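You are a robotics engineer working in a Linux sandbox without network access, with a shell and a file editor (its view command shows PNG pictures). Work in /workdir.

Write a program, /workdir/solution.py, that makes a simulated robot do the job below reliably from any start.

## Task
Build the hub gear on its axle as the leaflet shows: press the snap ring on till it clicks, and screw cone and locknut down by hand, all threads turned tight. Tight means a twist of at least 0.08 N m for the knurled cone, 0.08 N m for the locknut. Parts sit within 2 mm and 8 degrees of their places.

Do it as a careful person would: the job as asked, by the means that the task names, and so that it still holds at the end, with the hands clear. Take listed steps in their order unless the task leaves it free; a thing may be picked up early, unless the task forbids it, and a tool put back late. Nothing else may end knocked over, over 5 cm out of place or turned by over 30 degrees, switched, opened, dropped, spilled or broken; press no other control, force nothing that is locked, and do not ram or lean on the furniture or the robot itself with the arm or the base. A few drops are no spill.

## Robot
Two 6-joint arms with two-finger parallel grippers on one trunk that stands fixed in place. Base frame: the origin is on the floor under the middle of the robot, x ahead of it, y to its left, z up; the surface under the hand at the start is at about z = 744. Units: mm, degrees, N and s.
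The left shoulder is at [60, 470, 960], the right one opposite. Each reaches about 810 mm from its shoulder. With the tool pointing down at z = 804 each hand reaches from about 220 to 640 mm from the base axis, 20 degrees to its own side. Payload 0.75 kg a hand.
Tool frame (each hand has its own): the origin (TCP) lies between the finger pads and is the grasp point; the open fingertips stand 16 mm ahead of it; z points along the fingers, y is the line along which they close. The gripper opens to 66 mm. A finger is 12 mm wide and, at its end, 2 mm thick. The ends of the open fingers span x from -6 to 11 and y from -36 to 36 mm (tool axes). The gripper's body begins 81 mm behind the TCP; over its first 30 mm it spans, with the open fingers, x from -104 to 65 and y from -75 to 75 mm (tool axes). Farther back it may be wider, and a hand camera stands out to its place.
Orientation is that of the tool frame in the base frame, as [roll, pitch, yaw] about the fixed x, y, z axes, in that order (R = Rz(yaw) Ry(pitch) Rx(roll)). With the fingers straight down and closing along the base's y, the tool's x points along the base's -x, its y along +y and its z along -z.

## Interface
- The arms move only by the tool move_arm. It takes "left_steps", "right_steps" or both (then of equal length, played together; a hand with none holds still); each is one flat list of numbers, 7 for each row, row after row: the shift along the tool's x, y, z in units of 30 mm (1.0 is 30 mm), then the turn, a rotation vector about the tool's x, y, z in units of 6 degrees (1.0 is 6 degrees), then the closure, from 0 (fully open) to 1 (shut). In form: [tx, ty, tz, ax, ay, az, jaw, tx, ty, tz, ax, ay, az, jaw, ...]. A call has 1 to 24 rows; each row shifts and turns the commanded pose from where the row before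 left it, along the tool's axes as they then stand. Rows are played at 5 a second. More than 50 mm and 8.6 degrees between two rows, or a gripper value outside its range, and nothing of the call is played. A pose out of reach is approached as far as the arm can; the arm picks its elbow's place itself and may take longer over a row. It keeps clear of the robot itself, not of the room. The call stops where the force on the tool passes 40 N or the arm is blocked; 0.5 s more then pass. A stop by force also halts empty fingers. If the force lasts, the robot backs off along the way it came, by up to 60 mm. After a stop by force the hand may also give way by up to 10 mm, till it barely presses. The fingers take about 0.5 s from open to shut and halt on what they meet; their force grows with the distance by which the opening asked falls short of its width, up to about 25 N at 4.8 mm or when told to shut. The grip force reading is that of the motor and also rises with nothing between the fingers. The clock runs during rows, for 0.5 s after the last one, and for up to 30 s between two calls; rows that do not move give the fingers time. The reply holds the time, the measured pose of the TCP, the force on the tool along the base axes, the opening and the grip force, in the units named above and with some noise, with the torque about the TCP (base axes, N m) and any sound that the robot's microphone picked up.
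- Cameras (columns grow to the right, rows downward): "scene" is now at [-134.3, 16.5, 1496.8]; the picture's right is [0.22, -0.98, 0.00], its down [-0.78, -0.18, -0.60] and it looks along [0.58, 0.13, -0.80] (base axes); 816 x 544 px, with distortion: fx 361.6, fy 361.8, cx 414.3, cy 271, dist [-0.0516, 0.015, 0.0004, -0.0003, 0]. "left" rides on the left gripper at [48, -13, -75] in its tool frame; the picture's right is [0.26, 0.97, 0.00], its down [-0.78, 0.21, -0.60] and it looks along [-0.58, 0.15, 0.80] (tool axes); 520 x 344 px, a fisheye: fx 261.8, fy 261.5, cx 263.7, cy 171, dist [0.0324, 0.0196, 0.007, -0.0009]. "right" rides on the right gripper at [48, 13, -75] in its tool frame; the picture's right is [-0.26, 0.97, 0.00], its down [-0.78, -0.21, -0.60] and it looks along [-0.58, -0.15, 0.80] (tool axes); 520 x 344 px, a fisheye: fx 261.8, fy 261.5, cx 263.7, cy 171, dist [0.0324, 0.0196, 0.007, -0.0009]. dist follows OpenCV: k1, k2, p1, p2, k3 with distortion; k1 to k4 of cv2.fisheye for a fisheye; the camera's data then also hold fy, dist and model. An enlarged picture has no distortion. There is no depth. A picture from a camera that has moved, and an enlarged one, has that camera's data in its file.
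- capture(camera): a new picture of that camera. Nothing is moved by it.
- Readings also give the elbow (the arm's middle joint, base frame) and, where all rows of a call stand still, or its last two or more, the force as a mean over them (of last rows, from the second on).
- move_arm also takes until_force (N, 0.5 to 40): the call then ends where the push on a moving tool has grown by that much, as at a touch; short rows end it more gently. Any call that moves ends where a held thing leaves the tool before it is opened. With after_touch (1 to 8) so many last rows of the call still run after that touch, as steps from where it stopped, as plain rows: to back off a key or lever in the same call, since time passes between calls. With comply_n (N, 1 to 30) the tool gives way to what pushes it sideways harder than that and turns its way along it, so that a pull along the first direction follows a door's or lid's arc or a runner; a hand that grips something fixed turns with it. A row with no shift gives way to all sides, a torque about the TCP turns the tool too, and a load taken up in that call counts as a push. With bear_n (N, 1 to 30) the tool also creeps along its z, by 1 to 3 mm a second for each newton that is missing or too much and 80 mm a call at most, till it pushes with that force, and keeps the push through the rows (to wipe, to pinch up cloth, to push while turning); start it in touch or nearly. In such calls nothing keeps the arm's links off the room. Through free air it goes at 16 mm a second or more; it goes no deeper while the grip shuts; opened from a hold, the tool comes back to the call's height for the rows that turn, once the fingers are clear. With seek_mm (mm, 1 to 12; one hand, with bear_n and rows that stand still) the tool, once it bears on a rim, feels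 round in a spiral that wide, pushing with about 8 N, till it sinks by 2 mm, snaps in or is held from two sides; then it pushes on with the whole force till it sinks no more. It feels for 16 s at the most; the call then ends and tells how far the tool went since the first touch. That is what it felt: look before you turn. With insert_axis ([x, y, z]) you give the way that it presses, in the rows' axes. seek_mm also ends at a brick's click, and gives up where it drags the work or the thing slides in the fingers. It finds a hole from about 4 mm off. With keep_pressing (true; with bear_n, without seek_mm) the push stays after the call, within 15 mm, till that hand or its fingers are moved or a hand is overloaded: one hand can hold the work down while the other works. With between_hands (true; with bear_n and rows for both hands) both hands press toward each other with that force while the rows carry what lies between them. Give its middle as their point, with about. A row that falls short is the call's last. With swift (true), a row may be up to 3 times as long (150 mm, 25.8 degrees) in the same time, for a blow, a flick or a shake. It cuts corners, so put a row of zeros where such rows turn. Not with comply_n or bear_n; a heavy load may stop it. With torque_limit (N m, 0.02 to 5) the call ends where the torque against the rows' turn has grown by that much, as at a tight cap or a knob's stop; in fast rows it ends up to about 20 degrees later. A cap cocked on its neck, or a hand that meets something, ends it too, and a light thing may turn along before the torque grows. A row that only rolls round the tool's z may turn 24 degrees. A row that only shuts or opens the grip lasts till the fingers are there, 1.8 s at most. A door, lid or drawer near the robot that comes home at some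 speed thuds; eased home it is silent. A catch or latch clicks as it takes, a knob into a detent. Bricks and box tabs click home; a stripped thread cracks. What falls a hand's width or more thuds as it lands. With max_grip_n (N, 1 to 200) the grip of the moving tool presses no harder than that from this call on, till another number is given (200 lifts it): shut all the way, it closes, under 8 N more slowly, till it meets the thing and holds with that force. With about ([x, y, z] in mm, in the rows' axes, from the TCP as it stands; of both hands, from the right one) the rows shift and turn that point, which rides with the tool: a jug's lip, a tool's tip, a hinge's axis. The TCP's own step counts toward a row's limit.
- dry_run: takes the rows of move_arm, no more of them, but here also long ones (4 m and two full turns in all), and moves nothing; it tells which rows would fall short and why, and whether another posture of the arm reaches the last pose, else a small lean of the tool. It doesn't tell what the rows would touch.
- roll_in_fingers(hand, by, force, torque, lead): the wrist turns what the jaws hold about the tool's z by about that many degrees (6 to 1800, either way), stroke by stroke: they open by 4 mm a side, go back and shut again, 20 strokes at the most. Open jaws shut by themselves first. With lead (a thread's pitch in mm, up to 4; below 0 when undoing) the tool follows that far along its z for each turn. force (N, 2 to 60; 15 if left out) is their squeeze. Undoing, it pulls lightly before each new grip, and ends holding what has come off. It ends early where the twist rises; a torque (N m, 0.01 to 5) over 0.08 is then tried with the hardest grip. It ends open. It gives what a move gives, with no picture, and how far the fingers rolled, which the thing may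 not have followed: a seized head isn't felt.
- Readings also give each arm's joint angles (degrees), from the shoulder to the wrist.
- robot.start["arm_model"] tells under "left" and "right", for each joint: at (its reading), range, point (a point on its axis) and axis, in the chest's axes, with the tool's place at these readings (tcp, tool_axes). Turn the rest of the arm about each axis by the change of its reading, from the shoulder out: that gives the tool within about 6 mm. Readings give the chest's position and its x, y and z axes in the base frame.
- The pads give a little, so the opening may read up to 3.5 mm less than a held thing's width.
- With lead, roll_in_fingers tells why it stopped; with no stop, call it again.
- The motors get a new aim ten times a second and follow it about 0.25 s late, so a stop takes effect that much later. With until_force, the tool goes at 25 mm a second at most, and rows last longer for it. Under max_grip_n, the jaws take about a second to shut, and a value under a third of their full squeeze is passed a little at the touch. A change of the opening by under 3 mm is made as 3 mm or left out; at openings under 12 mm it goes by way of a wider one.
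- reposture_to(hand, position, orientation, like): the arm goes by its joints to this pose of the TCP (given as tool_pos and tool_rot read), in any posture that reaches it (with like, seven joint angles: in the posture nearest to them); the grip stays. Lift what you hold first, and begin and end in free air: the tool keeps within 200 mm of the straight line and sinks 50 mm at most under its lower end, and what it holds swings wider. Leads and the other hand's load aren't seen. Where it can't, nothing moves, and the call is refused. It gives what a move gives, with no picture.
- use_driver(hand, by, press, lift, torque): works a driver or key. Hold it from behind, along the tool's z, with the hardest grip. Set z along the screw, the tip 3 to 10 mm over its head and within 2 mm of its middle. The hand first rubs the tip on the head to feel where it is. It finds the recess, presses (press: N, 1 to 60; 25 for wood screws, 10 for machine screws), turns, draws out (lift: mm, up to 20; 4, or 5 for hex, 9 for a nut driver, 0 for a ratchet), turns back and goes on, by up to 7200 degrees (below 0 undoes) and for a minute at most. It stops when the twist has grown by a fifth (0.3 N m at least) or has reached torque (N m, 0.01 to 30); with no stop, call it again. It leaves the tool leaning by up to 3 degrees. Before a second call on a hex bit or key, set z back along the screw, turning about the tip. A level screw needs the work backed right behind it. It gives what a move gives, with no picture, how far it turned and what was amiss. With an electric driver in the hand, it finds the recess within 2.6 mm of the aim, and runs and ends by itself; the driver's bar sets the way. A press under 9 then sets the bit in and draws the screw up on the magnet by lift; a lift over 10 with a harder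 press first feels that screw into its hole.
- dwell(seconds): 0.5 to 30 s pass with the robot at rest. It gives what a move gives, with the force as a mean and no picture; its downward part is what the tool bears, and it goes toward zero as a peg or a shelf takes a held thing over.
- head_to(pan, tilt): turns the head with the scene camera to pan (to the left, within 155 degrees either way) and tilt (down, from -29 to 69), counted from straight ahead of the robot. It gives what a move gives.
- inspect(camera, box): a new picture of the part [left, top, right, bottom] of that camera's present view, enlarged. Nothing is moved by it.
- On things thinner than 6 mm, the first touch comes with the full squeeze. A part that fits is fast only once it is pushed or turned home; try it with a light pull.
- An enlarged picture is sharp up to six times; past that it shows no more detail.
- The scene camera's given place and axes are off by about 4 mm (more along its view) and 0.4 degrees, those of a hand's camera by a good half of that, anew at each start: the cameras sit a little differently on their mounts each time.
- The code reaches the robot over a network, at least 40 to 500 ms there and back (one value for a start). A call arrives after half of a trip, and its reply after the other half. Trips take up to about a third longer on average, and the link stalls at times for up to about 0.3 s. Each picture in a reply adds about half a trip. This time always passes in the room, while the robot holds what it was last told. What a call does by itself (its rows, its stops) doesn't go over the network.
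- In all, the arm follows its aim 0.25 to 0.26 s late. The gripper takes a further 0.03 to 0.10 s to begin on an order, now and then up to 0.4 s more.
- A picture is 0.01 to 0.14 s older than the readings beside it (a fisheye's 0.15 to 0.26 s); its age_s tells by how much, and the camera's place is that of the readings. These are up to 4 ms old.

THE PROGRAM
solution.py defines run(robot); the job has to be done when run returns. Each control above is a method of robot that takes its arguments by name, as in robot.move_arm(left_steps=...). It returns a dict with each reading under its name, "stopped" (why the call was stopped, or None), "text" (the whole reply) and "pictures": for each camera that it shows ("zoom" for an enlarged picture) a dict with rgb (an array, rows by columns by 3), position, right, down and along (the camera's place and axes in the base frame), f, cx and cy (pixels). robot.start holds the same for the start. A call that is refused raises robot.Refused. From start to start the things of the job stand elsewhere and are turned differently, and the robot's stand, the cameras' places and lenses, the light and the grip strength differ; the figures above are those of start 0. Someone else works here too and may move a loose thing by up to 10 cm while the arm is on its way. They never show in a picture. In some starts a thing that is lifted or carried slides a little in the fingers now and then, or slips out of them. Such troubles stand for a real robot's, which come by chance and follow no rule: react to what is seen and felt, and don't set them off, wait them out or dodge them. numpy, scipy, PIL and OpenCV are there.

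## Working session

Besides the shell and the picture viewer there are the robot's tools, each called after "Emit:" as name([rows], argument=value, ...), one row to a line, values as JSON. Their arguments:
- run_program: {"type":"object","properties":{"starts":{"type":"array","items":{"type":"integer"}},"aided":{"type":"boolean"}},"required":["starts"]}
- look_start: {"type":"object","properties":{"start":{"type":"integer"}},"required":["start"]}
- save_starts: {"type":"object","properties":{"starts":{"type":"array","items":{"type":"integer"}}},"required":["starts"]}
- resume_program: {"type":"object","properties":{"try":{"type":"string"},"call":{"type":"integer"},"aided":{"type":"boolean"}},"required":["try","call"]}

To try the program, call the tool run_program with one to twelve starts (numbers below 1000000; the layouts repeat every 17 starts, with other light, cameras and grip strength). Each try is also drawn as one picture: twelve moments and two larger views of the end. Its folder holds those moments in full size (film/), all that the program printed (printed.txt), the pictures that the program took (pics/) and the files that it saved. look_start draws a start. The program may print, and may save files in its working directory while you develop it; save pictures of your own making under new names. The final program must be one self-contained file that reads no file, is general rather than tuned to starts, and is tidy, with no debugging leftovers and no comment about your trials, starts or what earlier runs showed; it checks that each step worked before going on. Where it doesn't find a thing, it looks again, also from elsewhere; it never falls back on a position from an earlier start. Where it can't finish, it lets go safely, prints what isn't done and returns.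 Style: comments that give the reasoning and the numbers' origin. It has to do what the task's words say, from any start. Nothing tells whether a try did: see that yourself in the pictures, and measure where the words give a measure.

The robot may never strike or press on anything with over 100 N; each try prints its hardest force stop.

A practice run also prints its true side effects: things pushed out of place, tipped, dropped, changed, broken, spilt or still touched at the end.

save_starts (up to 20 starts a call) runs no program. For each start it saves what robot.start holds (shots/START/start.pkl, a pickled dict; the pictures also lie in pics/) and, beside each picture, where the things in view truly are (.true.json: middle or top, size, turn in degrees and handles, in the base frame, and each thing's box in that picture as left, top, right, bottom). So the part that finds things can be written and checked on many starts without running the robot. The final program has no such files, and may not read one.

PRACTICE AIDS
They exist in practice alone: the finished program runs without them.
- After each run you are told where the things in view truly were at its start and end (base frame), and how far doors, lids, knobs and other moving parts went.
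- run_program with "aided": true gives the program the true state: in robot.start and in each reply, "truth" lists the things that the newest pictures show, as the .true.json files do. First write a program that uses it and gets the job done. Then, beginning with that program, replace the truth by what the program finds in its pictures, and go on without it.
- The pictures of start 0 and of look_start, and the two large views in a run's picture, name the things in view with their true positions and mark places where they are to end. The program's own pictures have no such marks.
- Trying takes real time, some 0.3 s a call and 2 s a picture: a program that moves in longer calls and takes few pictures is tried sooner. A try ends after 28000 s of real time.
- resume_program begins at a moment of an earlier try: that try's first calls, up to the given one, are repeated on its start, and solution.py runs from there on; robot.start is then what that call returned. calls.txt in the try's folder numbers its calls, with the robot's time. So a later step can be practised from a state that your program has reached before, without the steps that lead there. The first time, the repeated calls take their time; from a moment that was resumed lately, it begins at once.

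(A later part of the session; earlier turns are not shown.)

Emit:
run_program(starts=[111,112,113,114,115,116,117,118,119,120,121,326])

```text
start 111: the program ran to its end; ended at 2000 s after 1552 calls; force stops 0; side effects: none; picture: runs/062_start111/film.png
truly, at the start (base frame, mm): ball cage middle [385.0, 38.0, 753.0], turned -90.0 degrees; ball cage middle [385.0, -25.0, 753.0], turned -90.0 degrees; planet carrier middle [460.0, -12.0, 753.0], turned -90.0 degrees; planet pin middle [413.0, -161.0, 754.0], turned 153.0 degrees; planet gear middle [333.0, -64.0, 749.0], turned -104.0 degrees; planet pin middle [438.0, -180.0, 754.0], turned -46.0 degrees; planet gear middle [333.0, -152.0, 751.0], turned -98.0 degrees; planet gear middle [322.0, -198.0, 753.0], turned -90.0 degrees; gear ring middle [545.0, -27.0, 755.0], turned 96.0 degrees; pawl middle [332.0, -282.0, 750.0], turned -100.0 degrees; bronze clutch middle [385.0, -88.0, 754.0], turned -90.0 degrees; ball ring middle [580.0, -109.0, 753.0], turned -1.0 degrees; sprocket driver middle [447.0, -250.0, 756.0], turned -93.0 degrees; dust ring middle [542.0, -295.0, 753.0], turned -90.0 degrees; three-lug sprocket middle [588.0, -200.0, 755.0], turned -90.0 degrees; snap ring middle [385.0, -290.0, 755.0], turned -90.0 degrees
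truly, at the end (base frame, mm): ball cage middle [482.0, -130.0, 825.0], turned -41.0 degrees; ball cage middle [482.0, -130.0, 776.0], turned -109.0 degrees; planet carrier middle [482.0, -130.0, 784.0], turned 152.0 degrees; planet pin middle [474.0, -145.0, 792.0], turned -138.0 degrees; planet gear middle [473.0, -116.0, 794.0], turned -114.0 degrees; planet pin middle [473.0, -116.0, 792.0], turned 161.0 degrees; planet gear middle [474.0, -145.0, 794.0], turned -16.0 degrees; planet gear middle [498.0, -129.0, 794.0], turned 49.0 degrees; gear ring middle [482.0, -130.0, 800.0], turned 90.0 degrees; pawl middle [500.0, -130.0, 812.0], turned -90.0 degrees; bronze clutch middle [482.0, -130.0, 812.0], turned -93.0 degrees; ball ring middle [482.0, -130.0, 815.0], turned -43.0 degrees; sprocket driver middle [482.0, -130.0, 831.0], turned 30.0 degrees; dust ring middle [482.0, -130.0, 833.0], turned -79.0 degrees; three-lug sprocket middle [482.0, -130.0, 836.0], turned -90.0 degrees; snap ring middle [482.0, -130.0, 840.0], turned 160.0 degrees
T: the gear ring is not where it was.
Done: the hub is built, the snap ring has clicked, and cone and locknut are tight.

start 112: the program ran to its end; ended at 1811 s after 1333 calls; force stops 0; side effects: none; picture: runs/062_start112/film.png
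truly, at the start (base frame, mm): ball cage middle [335.0, 38.0, 753.0], turned -90.0 degrees; ball cage middle [335.0, -25.0, 753.0], turned -90.0 degrees; planet carrier middle [410.0, -12.0, 753.0], turned -90.0 degrees; planet pin middle [371.0, -58.0, 754.0], turned -55.0 degrees; planet gear middle [272.0, -98.0, 753.0], turned -90.0 degrees; planet pin middle [423.0, -80.0, 754.0], turned 102.0 degrees; planet gear middle [300.0, -154.0, 749.0], turned -69.0 degrees; planet gear middle [284.0, -262.0, 749.0], turned -96.0 degrees; gear ring middle [491.0, 28.0, 755.0], turned -98.0 degrees; pawl middle [481.0, -231.0, 750.0], turned 83.0 degrees; pawl middle [353.0, -179.0, 750.0], turned -128.0 degrees; bronze clutch middle [367.0, -94.0, 750.0], turned -94.0 degrees; ball ring middle [520.0, -96.0, 753.0], turned 23.0 degrees; sprocket driver middle [414.0, -209.0, 755.0], turned -80.0 degrees; dust ring middle [492.0, -295.0, 753.0], turned -90.0 degrees; three-lug sprocket middle [538.0, -200.0, 755.0], turned -90.0 degrees
truly, at the end (base frame, mm): ball cage middle [432.0, -130.0, 825.0], turned -12.0 degrees; ball cage middle [432.0, -130.0, 776.0], turned -91.0 degrees; planet carrier middle [432.0, -130.0, 784.0], turned -91.0 degrees; planet gear middle [424.0, -115.0, 794.0], turned -149.0 degrees; planet gear middle [423.0, -144.0, 794.0], turned 177.0 degrees; planet gear middle [449.0, -130.0, 794.0], turned -98.0 degrees; gear ring middle [432.0, -130.0, 800.0], turned -89.0 degrees; pawl middle [415.0, -130.0, 812.0], turned 91.0 degrees; bronze clutch middle [432.0, -130.0, 812.0], turned 88.0 degrees; ball ring middle [432.0, -130.0, 815.0], turned 82.0 degrees; sprocket driver middle [432.0, -130.0, 831.0], turned 150.0 degrees; dust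 ring middle [432.0, -130.0, 833.0], turned -48.0 degrees; three-lug sprocket middle [432.0, -130.0, 836.0], turned -89.0 degrees; snap ring middle [432.0, -130.0, 840.0], turned 18.0 degrees; knurled cone middle [432.0, -130.0, 847.0], turned -61.0 degrees; locknut middle [432.0, -130.0, 856.0], turned -30.0 degrees
Done: the hub is built, the snap ring has clicked, and cone and locknut are tight.

start 113: the program ran to its end; ended at 2379 s after 1506 calls; force stops 0; side effects: none; picture: runs/062_start113/film.png
truly, at the start (base frame, mm): ball cage middle [385.0, 88.0, 753.0], turned -90.0 degrees; ball cage middle [385.0, 25.0, 753.0], turned -90.0 degrees; planet carrier middle [460.0, 38.0, 753.0], turned -90.0 degrees; planet pin middle [332.0, -2.0, 754.0], turned 99.0 degrees; planet gear middle [347.0, -53.0, 749.0], turned -71.0 degrees; planet pin middle [479.0, -157.0, 754.0], turned -48.0 degrees; planet gear middle [347.0, -189.0, 749.0], turned -92.0 degrees; planet gear middle [322.0, -148.0, 753.0], turned -90.0 degrees; gear ring middle [536.0, 63.0, 755.0], turned -176.0 degrees; pawl middle [525.0, -143.0, 750.0], turned -105.0 degrees; pawl middle [429.0, -247.0, 750.0], turned 96.0 degrees; bronze clutch middle [413.0, -58.0, 750.0], turned -96.0 degrees; ball ring middle [575.0, -63.0, 753.0], turned -80.0 degrees; sprocket driver middle [474.0, -210.0, 755.0], turned -84.0 degrees; dust ring middle [542.0, -245.0, 753.0], turned -90.0 degrees; three-lug sprocket middle [588.0, -150.0, 755.0], turned -90.0 degrees
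truly, at the end (base frame, mm): ball cage middle [482.0, -80.0, 825.0], turned -122.0 degrees; ball cage middle [482.0, -80.0, 776.0], turned -67.0 degrees; planet carrier middle [482.0, -80.0, 784.0], turned 148.0 degrees; planet pin middle [499.0, -80.0, 792.0], turned -151.0 degrees; planet gear middle [474.0, -65.0, 794.0], turned 43.0 degrees; planet pin middle [474.0, -65.0, 792.0], turned -122.0 degrees; planet gear middle [474.0, -94.0, 794.0], turned 15.0 degrees; planet gear middle [499.0, -81.0, 794.0], turned 76.0 degrees; gear ring middle [482.0, -80.0, 800.0], turned 88.0 degrees; pawl middle [500.0, -81.0, 812.0], turned -92.0 degrees; bronze clutch middle [482.0, -80.0, 812.0], turned -89.0 degrees; ball ring middle [482.0, -80.0, 815.0], turned -166.0 degrees; sprocket driver middle [482.0, -80.0, 831.0], turned 149.0 degrees; dust ring middle [482.0, -80.0, 833.0], turned -97.0 degrees; three-lug sprocket middle [482.0, -80.0, 836.0], turned -90.0 degrees; snap ring middle [482.0, -80.0, 840.0], turned 114.0 degrees
Done: the hub is built, the snap ring has clicked, and cone and locknut are tight.

start 114: the program ran to its end; ended at 2315 s after 1541 calls; force stops 0; side effects: none; picture: runs/062_start114/film.png
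truly, at the start (base frame, mm): ball cage middle [385.0, 38.0, 753.0], turned -90.0 degrees; ball cage middle [385.0, -25.0, 753.0], turned -90.0 degrees; planet carrier middle [460.0, -12.0, 753.0], turned -90.0 degrees; planet pin middle [430.0, -221.0, 754.0], turned 88.0 degrees; planet gear middle [331.0, -115.0, 749.0], turned -95.0 degrees; planet pin middle [347.0, -13.0, 754.0], turned -49.0 degrees; planet gear middle [326.0, -164.0, 749.0], turned -86.0 degrees; planet gear middle [341.0, -237.0, 749.0], turned -82.0 degrees; gear ring middle [573.0, -20.0, 755.0], turned 115.0 degrees; pawl middle [420.0, -151.0, 750.0], turned -57.0 degrees; pawl middle [415.0, -186.0, 750.0], turned 104.0 degrees; bronze clutch middle [385.0, -88.0, 754.0], turned -90.0 degrees; ball ring middle [573.0, -103.0, 753.0], turned 88.0 degrees; sprocket driver middle [461.0, -273.0, 755.0], turned -76.0 degrees; dust ring middle [542.0, -295.0, 753.0], turned -90.0 degrees; three-lug sprocket middle [588.0, -200.0, 755.0], turned -90.0 degrees
truly, at the end (base frame, mm): ball cage middle [482.0, -130.0, 825.0], turned -42.0 degrees; ball cage middle [482.0, -130.0, 776.0], turned -88.0 degrees; planet carrier middle [482.0, -130.0, 784.0], turned -90.0 degrees; planet pin middle [474.0, -115.0, 792.0], turned 89.0 degrees; planet gear middle [474.0, -144.0, 794.0], turned 14.0 degrees; planet gear middle [474.0, -116.0, 794.0], turned 93.0 degrees; planet gear middle [499.0, -130.0, 794.0], turned 53.0 degrees; gear ring middle [482.0, -131.0, 800.0], turned 90.0 degrees; pawl middle [499.0, -131.0, 812.0], turned -90.0 degrees; pawl middle [464.0, -131.0, 812.0], turned 90.0 degrees; bronze clutch middle [482.0, -130.0, 812.0], turned -90.0 degrees; ball ring middle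 [482.0, -130.0, 815.0], turned 57.0 degrees; sprocket driver middle [482.0, -130.0, 831.0], turned 29.0 degrees; dust ring middle [482.0, -130.0, 833.0], turned -144.0 degrees; three-lug sprocket middle [482.0, -130.0, 836.0], turned 30.0 degrees; snap ring middle [482.0, -130.0, 840.0], turned 18.0 degrees
T: the ball ring has tipped in the fingers.
Done: the hub is built, the snap ring has clicked, and cone and locknut are tight.

start 115: the program ran to its end; ended at 1924 s after 1396 calls; force stops 0; side effects: none; picture: runs/062_start115/film.png
truly, at the start (base frame, mm): ball cage middle [285.0, 138.0, 753.0], turned -90.0 degrees; ball cage middle [285.0, 75.0, 753.0], turned -90.0 degrees; planet carrier middle [360.0, 88.0, 753.0], turned -90.0 degrees; planet pin middle [446.0, 41.0, 754.0], turned -82.0 degrees; planet gear middle [246.0, 21.0, 749.0], turned -88.0 degrees; planet gear middle [328.0, -126.0, 749.0], turned -77.0 degrees; planet gear middle [249.0, -83.0, 749.0], turned -75.0 degrees; gear ring middle [457.0, 98.0, 755.0], turned 108.0 degrees; pawl middle [252.0, -39.0, 750.0], turned 111.0 degrees; pawl middle [296.0, -97.0, 750.0], turned 63.0 degrees; bronze clutch middle [290.0, 33.0, 750.0], turned -96.0 degrees; ball ring middle [485.0, -15.0, 753.0], turned -164.0 degrees; sprocket driver middle [373.0, -180.0, 755.0], turned -90.0 degrees; dust ring middle [442.0, -195.0, 753.0], turned -90.0 degrees; three-lug sprocket middle [488.0, -100.0, 755.0], turned -90.0 degrees; snap ring middle [285.0, -190.0, 755.0], turned -90.0 degrees
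truly, at the end (base frame, mm): ball cage middle [382.0, -30.0, 825.0], turned 122.0 degrees; ball cage middle [382.0, -30.0, 776.0], turned -90.0 degrees; planet carrier middle [382.0, -30.0, 784.0], turned 151.0 degrees; planet gear middle [399.0, -29.0, 794.0], turned -108.0 degrees; planet gear middle [373.0, -16.0, 794.0], turned -54.0 degrees; planet gear middle [374.0, -44.0, 794.0], turned 149.0 degrees; gear ring middle [382.0, -30.0, 800.0], turned 91.0 degrees; pawl middle [365.0, -30.0, 812.0], turned 91.0 degrees; pawl middle [399.0, -30.0, 812.0], turned -89.0 degrees; bronze clutch middle [382.0, -30.0, 812.0], turned -178.0 degrees; ball ring middle [382.0, -30.0, 815.0], turned 137.0 degrees; sprocket driver middle [382.0, -30.0, 831.0], turned 31.0 degrees; dust ring middle [382.0, -30.0, 833.0], turned 73.0 degrees; three-lug sprocket middle [382.0, -30.0, 836.0], turned -88.0 degrees; snap ring middle [382.0, -30.0, 840.0], turned -78.0 degrees; knurled cone middle [382.0, -30.0, 847.0], turned -96.0 degrees
T: the right arm was stopped: stopped in row 1 (right hand): the held thing left the tool.
Done: the hub is built, the snap ring has clicked, and cone and locknut are tight.

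start 116: the program ran to its end; ended at 1820 s after 1425 calls; force stops 0; side effects: none; picture: runs/062_start116/film.png
truly, at the start (base frame, mm): ball cage middle [335.0, 238.0, 753.0], turned -90.0 degrees; ball cage middle [335.0, 175.0, 753.0], turned -90.0 degrees; planet carrier middle [410.0, 188.0, 753.0], turned -90.0 degrees; planet pin middle [335.0, 207.0, 754.0], turned 7.0 degrees; planet gear middle [288.0, 105.0, 749.0], turned -102.0 degrees; planet pin middle [281.0, 165.0, 754.0], turned 8.0 degrees; planet gear middle [301.0, 38.0, 749.0], turned -88.0 degrees; planet pin middle [426.0, 132.0, 754.0], turned 100.0 degrees; planet gear middle [288.0, -5.0, 749.0], turned -104.0 degrees; gear ring middle [506.0, 215.0, 755.0], turned -100.0 degrees; pawl middle [453.0, 130.0, 750.0], turned -54.0 degrees; pawl middle [465.0, -48.0, 750.0], turned 172.0 degrees; bronze clutch middle [344.0, 130.0, 750.0], turned -86.0 degrees; ball ring middle [524.0, 110.0, 753.0], turned -30.0 degrees; sprocket driver middle [429.0, 2.0, 755.0], turned -91.0 degrees; dust ring middle [492.0, -95.0, 753.0], turned -90.0 degrees
truly, at the end (base frame, mm): ball cage middle [432.0, 70.0, 776.0], turned 65.0 degrees; ball cage middle [432.0, 70.0, 825.0], turned 85.0 degrees; planet carrier middle [432.0, 70.0, 784.0], turned 29.0 degrees; planet pin middle [423.0, 56.0, 792.0], turned -29.0 degrees; planet gear middle [423.0, 56.0, 794.0], turned -57.0 degrees; planet pin middle [424.0, 85.0, 792.0], turned 77.0 degrees; planet gear middle [424.0, 84.0, 794.0], turned -117.0 degrees; planet pin middle [449.0, 70.0, 792.0], turned -73.0 degrees; planet gear middle [448.0, 70.0, 794.0], turned -80.0 degrees; gear ring middle [432.0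, 70.0, 800.0], turned -90.0 degrees; pawl middle [415.0, 69.0, 812.0], turned 90.0 degrees; pawl middle [449.0, 70.0, 812.0], turned -90.0 degrees; bronze clutch middle [432.0, 70.0, 812.0], turned 178.0 degrees; ball ring middle [432.0, 70.0, 815.0], turned -55.0 degrees; sprocket driver middle [432.0, 70.0, 831.0], turned -90.0 degrees; dust ring middle [432.0, 69.0, 833.0], turned -24.0 degrees
Done: the hub is built, the snap ring has clicked, and cone and locknut are tight.

start 117: the program ran to its end; ended at 1905 s after 1545 calls; force stops 0; side effects: none; picture: runs/062_start117/film.png
truly, at the start (base frame, mm): ball cage middle [335.0, 138.0, 753.0], turned -90.0 degrees; ball cage middle [286.0, 95.0, 751.0], turned -91.0 degrees; planet carrier middle [410.0, 88.0, 753.0], turned -90.0 degrees; planet gear middle [294.0, 31.0, 749.0], turned -96.0 degrees; planet pin middle [277.0, -55.0, 754.0], turned -159.0 degrees; planet gear middle [283.0, -169.0, 749.0], turned -103.0 degrees; planet gear middle [272.0, -98.0, 753.0], turned -90.0 degrees; gear ring middle [535.0, 118.0, 755.0], turned -97.0 degrees; pawl middle [284.0, -4.0, 750.0], turned -107.0 degrees; pawl middle [388.0, -209.0, 750.0], turned -127.0 degrees; bronze clutch middle [375.0, 31.0, 750.0], turned -90.0 degrees; ball ring middle [521.0, -14.0, 753.0], turned 102.0 degrees; sprocket driver middle [421.0, -117.0, 755.0], turned -66.0 degrees; dust ring middle [492.0, -195.0, 753.0], turned -96.0 degrees; three-lug sprocket middle [538.0, -100.0, 755.0], turned -90.0 degrees; snap ring middle [335.0, -190.0, 755.0], turned -90.0 degrees
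truly, at the end (base frame, mm): ball cage middle [432.0, -30.0, 825.0], turned -142.0 degrees; ball cage middle [432.0, -30.0, 776.0], turned -148.0 degrees; planet carrier middle [432.0, -30.0, 784.0], turned 30.0 degrees; planet gear middle [423.0, -16.0, 794.0], turned -145.0 degrees; planet pin middle [423.0, -44.0, 792.0], turned 137.0 degrees; planet gear middle [423.0, -44.0, 794.0], turned 29.0 degrees; planet gear middle [449.0, -30.0, 794.0], turned 80.0 degrees; gear ring middle [432.0, -30.0, 800.0], turned -89.0 degrees; pawl middle [415.0, -30.0, 812.0], turned 90.0 degrees; pawl middle [450.0, -30.0, 812.0], turned -89.0 degrees; bronze clutch middle [432.0, -30.0, 812.0], turned -89.0 degrees; ball ring middle [432.0, -30.0, 815.0], turned 103.0 degrees; sprocket driver middle [432.0, -30.0, 831.0], turned -89.0 degrees; dust ring middle [432.0, -30.0, 833.0], turned -79.0 degrees; three-lug sprocket middle [432.0, -30.0, 836.0], turned -89.0 degrees; snap ring middle [432.0, -30.0, 840.0], turned 115.0 degrees
Done: the hub is built, the snap ring has clicked, and cone and locknut are tight.

start 118: the program ran to its end; ended at 2886 s after 1774 calls; force stops 0; side effects: none; picture: runs/062_start118/film.png
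truly, at the start (base frame, mm): ball cage middle [335.0, 138.0, 753.0], turned -90.0 degrees; ball cage middle [335.0, 75.0, 753.0], turned -90.0 degrees; planet carrier middle [410.0, 88.0, 753.0], turned -90.0 degrees; planet gear middle [277.0, 33.0, 749.0], turned -98.0 degrees; planet pin middle [272.0, 98.0, 754.0], turned -90.0 degrees; planet gear middle [295.0, -133.0, 749.0], turned -113.0 degrees; planet gear middle [284.0, -78.0, 749.0], turned -91.0 degrees; gear ring middle [514.0, 140.0, 755.0], turned -89.0 degrees; pawl middle [470.0, 36.0, 750.0], turned 125.0 degrees; pawl middle [327.0, -104.0, 750.0], turned -108.0 degrees; bronze clutch middle [316.0, 14.0, 750.0], turned -96.0 degrees; ball ring middle [541.0, 7.0, 753.0], turned 117.0 degrees; sprocket driver middle [466.0, -111.0, 755.0], turned -82.0 degrees; dust ring middle [492.0, -195.0, 753.0], turned -90.0 degrees; three-lug sprocket middle [538.0, -100.0, 755.0], turned -90.0 degrees; snap ring middle [335.0, -190.0, 755.0], turned -90.0 degrees
truly, at the end (base frame, mm): ball cage middle [432.0, -30.0, 825.0], turned -174.0 degrees; ball cage middle [432.0, -30.0, 776.0], turned -42.0 degrees; planet carrier middle [432.0, -30.0, 784.0], turned 31.0 degrees; planet gear middle [423.0, -16.0, 794.0], turned -48.0 degrees; planet gear middle [424.0, -44.0, 794.0], turned 145.0 degrees; planet gear middle [449.0, -30.0, 794.0], turned 71.0 degrees; gear ring middle [432.0, -30.0, 800.0], turned -89.0 degrees; pawl middle [415.0, -30.0, 812.0], turned 91.0 degrees; pawl middle [449.0, -30.0, 812.0], turned -89.0 degrees; bronze clutch middle [432.0, -30.0, 812.0], turned -86.0 degrees; ball ring middle [432.0, -30.0, 815.0], turned 123.0 degrees; sprocket driver middle [432.0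, -30.0, 831.0], turned -90.0 degrees; dust ring middle [432.0, -30.0, 833.0], turned 11.0 degrees; three-lug sprocket middle [432.0, -30.0, 836.0], turned -91.0 degrees; snap ring middle [432.0, -30.0, 840.0], turned -7.0 degrees; knurled cone middle [432.0, -30.0, 847.0], turned 74.0 degrees
T: the right arm was stopped: stopped in row 9 (right hand): the held thing left the tool.
T: the right arm was stopped: stopped in row 15 (right hand): the held thing left the tool.
Done: the hub is built, the snap ring has clicked, and cone and locknut are tight.

start 119: the program ran to its end; ended at 1998 s after 1347 calls; force stops 0; side effects: none; picture: runs/062_start119/film.png
truly, at the start (base frame, mm): ball cage middle [253.0, 239.0, 747.0], turned -91.0 degrees; ball cage middle [238.0, 179.0, 747.0], turned -112.0 degrees; planet carrier middle [360.0, 188.0, 753.0], turned -90.0 degrees; planet pin middle [277.0, -48.0, 754.0], turned -105.0 degrees; planet gear middle [222.0, 102.0, 753.0], turned -90.0 degrees; planet pin middle [360.0, -78.0, 754.0], turned -37.0 degrees; planet gear middle [238.0, 68.0, 749.0], turned -84.0 degrees; planet pin middle [361.0, 133.0, 754.0], turned 157.0 degrees; planet gear middle [236.0, -52.0, 749.0], turned -104.0 degrees; gear ring middle [452.0, 230.0, 755.0], turned -98.0 degrees; pawl middle [327.0, 36.0, 750.0], turned 143.0 degrees; pawl middle [331.0, -78.0, 750.0], turned -73.0 degrees; bronze clutch middle [286.0, 95.0, 752.0], turned -105.0 degrees; ball ring middle [477.0, 79.0, 753.0], turned -89.0 degrees; sprocket driver middle [369.0, -22.0, 755.0], turned -86.0 degrees; dust ring middle [442.0, -95.0, 753.0], turned -90.0 degrees
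truly, at the end (base frame, mm): ball cage middle [382.0, 70.0, 776.0], turned 18.0 degrees; ball cage middle [382.0, 70.0, 825.0], turned -36.0 degrees; planet carrier middle [382.0, 70.0, 784.0], turned 29.0 degrees; planet pin middle [374.0, 84.0, 792.0], turned -98.0 degrees; planet gear middle [373.0, 84.0, 794.0], turned 40.0 degrees; planet pin middle [373.0, 56.0, 792.0], turned -95.0 degrees; planet gear middle [373.0, 56.0, 794.0], turned 147.0 degrees; planet gear middle [398.0, 69.0, 794.0], turned -108.0 degrees; gear ring middle [382.0, 70.0, 800.0], turned 90.0 degrees; pawl middle [364.0, 70.0, 812.0], turned 90.0 degrees; pawl middle [399.0, 70.0, 812.0], turned -90.0 degrees; bronze clutch middle [382.0, 70.0, 812.0], turned 0.0 degrees; ball ring middle [382.0, 70.0, 815.0], turned -16.0 degrees; sprocket driver middle [382.0, 70.0, 831.0], turned 30.0 degrees; dust ring middle [382.0, 70.0, 833.0], turned -54.0 degrees; three-lug sprocket middle [382.0, 70.0, 836.0], turned -90.0 degrees
Done: the hub is built, the snap ring has clicked, and cone and locknut are tight.

start 120: the program ran to its end; ended at 2465 s after 1866 calls; force stops 0; side effects: none; picture: runs/062_start120/film.png
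truly, at the start (base frame, mm): ball cage middle [335.0, 138.0, 753.0], turned -87.0 degrees; ball cage middle [335.0, 75.0, 753.0], turned -90.0 degrees; planet carrier middle [410.0, 88.0, 753.0], turned -90.0 degrees; planet pin middle [479.0, 157.0, 754.0], turned 43.0 degrees; planet gear middle [304.0, 32.0, 749.0], turned -57.0 degrees; planet pin middle [309.0, -132.0, 754.0], turned -1.0 degrees; planet gear middle [322.0, -64.0, 749.0], turned -83.0 degrees; planet pin middle [359.0, -75.0, 754.0], turned 149.0 degrees; planet gear middle [286.0, -57.0, 749.0], turned -100.0 degrees; gear ring middle [533.0, 95.0, 755.0], turned -89.0 degrees; pawl middle [286.0, -167.0, 750.0], turned -98.0 degrees; pawl middle [430.0, -207.0, 750.0], turned -100.0 degrees; bronze clutch middle [374.0, 15.0, 750.0], turned -105.0 degrees; ball ring middle [526.0, 16.0, 753.0], turned 100.0 degrees; sprocket driver middle [426.0, -158.0, 755.0], turned -89.0 degrees; dust ring middle [492.0, -195.0, 753.0], turned -90.0 degrees
truly, at the end (base frame, mm): ball cage middle [432.0, -29.0, 825.0], turned 176.0 degrees; ball cage middle [432.0, -30.0, 776.0], turned -11.0 degrees; planet carrier middle [432.0, -30.0, 784.0], turned -86.0 degrees; planet gear middle [423.0, -16.0, 794.0], turned -108.0 degrees; planet pin middle [423.0, -16.0, 792.0], turned 5.0 degrees; planet gear middle [448.0, -29.0, 794.0], turned 57.0 degrees; planet pin middle [448.0, -29.0, 792.0], turned 11.0 degrees; planet gear middle [424.0, -45.0, 794.0], turned -4.0 degrees; gear ring middle [432.0, -30.0, 800.0], turned -87.0 degrees; pawl middle [414.0, -31.0, 812.0], turned 93.0 degrees; pawl middle [449.0, -29.0, 812.0], turned -87.0 degrees; bronze clutch middle [432.0, -30.0, 812.0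], turned -89.0 degrees; ball ring middle [432.0, -30.0, 815.0], turned 96.0 degrees; sprocket driver middle [432.0, -30.0, 831.0], turned 153.0 degrees; dust ring middle [432.0, -30.0, 833.0], turned -68.0 degrees; three-lug sprocket middle [432.0, -30.0, 836.0], turned -85.0 degrees
T: the pawl is not where it was.
T: the right arm was stopped: stopped in row 13 (right hand): the held thing left the tool.
T: the right arm was stopped: stopped in row 4 (right hand): the held thing left the tool.
T: the right arm was stopped: stopped in row 12 (right hand): the held thing left the tool.
T: the snap ring does not click.
Not done: the snap ring could not be fitted, so this and all later steps of the leaflet are left.

start 121: the program ran to its end; ended at 2010 s after 1572 calls; force stops 0; side effects: none; picture: runs/062_start121/film.png
truly, at the start (base frame, mm): ball cage middle [362.0, 82.0, 750.0], turned -82.0 degrees; ball cage middle [385.0, 25.0, 753.0], turned -90.0 degrees; planet carrier middle [460.0, 38.0, 753.0], turned -90.0 degrees; planet pin middle [402.0, -127.0, 754.0], turned -14.0 degrees; planet gear middle [332.0, -55.0, 751.0], turned -113.0 degrees; planet pin middle [426.0, -94.0, 754.0], turned -158.0 degrees; planet gear middle [322.0, -98.0, 753.0], turned -90.0 degrees; planet pin middle [479.0, -157.0, 754.0], turned 69.0 degrees; planet gear middle [328.0, -238.0, 749.0], turned -94.0 degrees; gear ring middle [561.0, 106.0, 755.0], turned 176.0 degrees; pawl middle [449.0, -155.0, 750.0], turned 59.0 degrees; bronze clutch middle [385.0, -38.0, 754.0], turned -90.0 degrees; ball ring middle [548.0, -44.0, 753.0], turned -87.0 degrees; sprocket driver middle [442.0, -216.0, 755.0], turned -90.0 degrees; dust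 ring middle [542.0, -245.0, 753.0], turned -90.0 degrees; three-lug sprocket middle [588.0, -150.0, 755.0], turned -90.0 degrees
truly, at the end (base frame, mm): ball cage middle [482.0, -80.0, 825.0], turned -83.0 degrees; ball cage middle [482.0, -80.0, 776.0], turned -59.0 degrees; planet carrier middle [482.0, -80.0, 784.0], turned 150.0 degrees; planet pin middle [474.0, -94.0, 792.0], turned 40.0 degrees; planet gear middle [499.0, -80.0, 794.0], turned -78.0 degrees; planet pin middle [474.0, -65.0, 792.0], turned 124.0 degrees; planet gear middle [473.0, -94.0, 794.0], turned -6.0 degrees; planet pin middle [499.0, -80.0, 792.0], turned -138.0 degrees; planet gear middle [474.0, -65.0, 794.0], turned 175.0 degrees; gear ring middle [482.0, -80.0, 800.0], turned 90.0 degrees; pawl middle [499.0, -80.0, 812.0], turned -90.0 degrees; bronze clutch middle [482.0, -80.0, 812.0], turned -180.0 degrees; ball ring middle [482.0, -80.0, 815.0], turned -98.0 degrees; sprocket driver middle [482.0, -80.0, 831.0], turned -90.0 degrees; dust ring middle [482.0, -80.0, 833.0], turned -73.0 degrees; three-lug sprocket middle [482.0, -80.0, 836.0], turned -91.0 degrees
Done: the hub is built, the snap ring has clicked, and cone and locknut are tight.

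start 326: the program ran to its end; ended at 2868 s after 1848 calls; force stops 0; side effects: none; picture: runs/062_start326/film.png
truly, at the start (base frame, mm): ball cage middle [435.0, 38.0, 753.0], turned -90.0 degrees; ball cage middle [435.0, -25.0, 753.0], turned -90.0 degrees; planet carrier middle [510.0, -12.0, 753.0], turned -90.0 degrees; planet pin middle [527.0, 37.0, 754.0], turned 54.0 degrees; planet gear middle [381.0, -60.0, 749.0], turned -104.0 degrees; planet gear middle [405.0, -120.0, 749.0], turned -87.0 degrees; planet gear middle [377.0, -186.0, 751.0], turned -97.0 degrees; gear ring middle [617.0, 31.0, 755.0], turned -104.0 degrees; pawl middle [384.0, -280.0, 750.0], turned 45.0 degrees; bronze clutch middle [450.0, -74.0, 750.0], turned -101.0 degrees; ball ring middle [638.0, -114.0, 753.0], turned -115.0 degrees; sprocket driver middle [511.0, -221.0, 755.0], turned -54.0 degrees; dust ring middle [592.0, -295.0, 753.0], turned -90.0 degrees; three-lug sprocket middle [638.0, -200.0, 755.0], turned -90.0 degrees; snap ring middle [435.0, -290.0, 755.0], turned -90.0 degrees; knurled cone middle [458.0, -138.0, 748.0], turned -108.0 degrees
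truly, at the end (base frame, mm): ball cage middle [532.0, -130.0, 825.0], turned -119.0 degrees; ball cage middle [532.0, -130.0, 776.0], turned -100.0 degrees; planet carrier middle [532.0, -130.0, 784.0], turned 152.0 degrees; planet gear middle [549.0, -130.0, 794.0], turned -41.0 degrees; planet gear middle [524.0, -116.0, 794.0], turned 84.0 degrees; planet gear middle [524.0, -144.0, 794.0], turned -101.0 degrees; gear ring middle [532.0, -130.0, 800.0], turned -89.0 degrees; pawl middle [515.0, -130.0, 812.0], turned 92.0 degrees; ball ring middle [532.0, -130.0, 815.0], turned -90.0 degrees; sprocket driver middle [532.0, -130.0, 831.0], turned -90.0 degrees; dust ring middle [532.0, -130.0, 833.0], turned -102.0 degrees; three-lug sprocket middle [532.0, -131.0, 836.0], turned -89.0 degrees; snap ring middle [532.0, -130.0, 840.0], turned 157.0 degrees; knurled cone middle [532.0, -130.0, 847.0], turned -133.0 degrees; locknut middle [532.0, -130.0, 856.0], turned 30.0 degrees; cassette spacer middle [374.0, -462.0, 755.0], turned -90.0 degrees
T: the bronze clutch is not where it was.
Done: the hub is built, the snap ring has clicked, and cone and locknut are tight.
```

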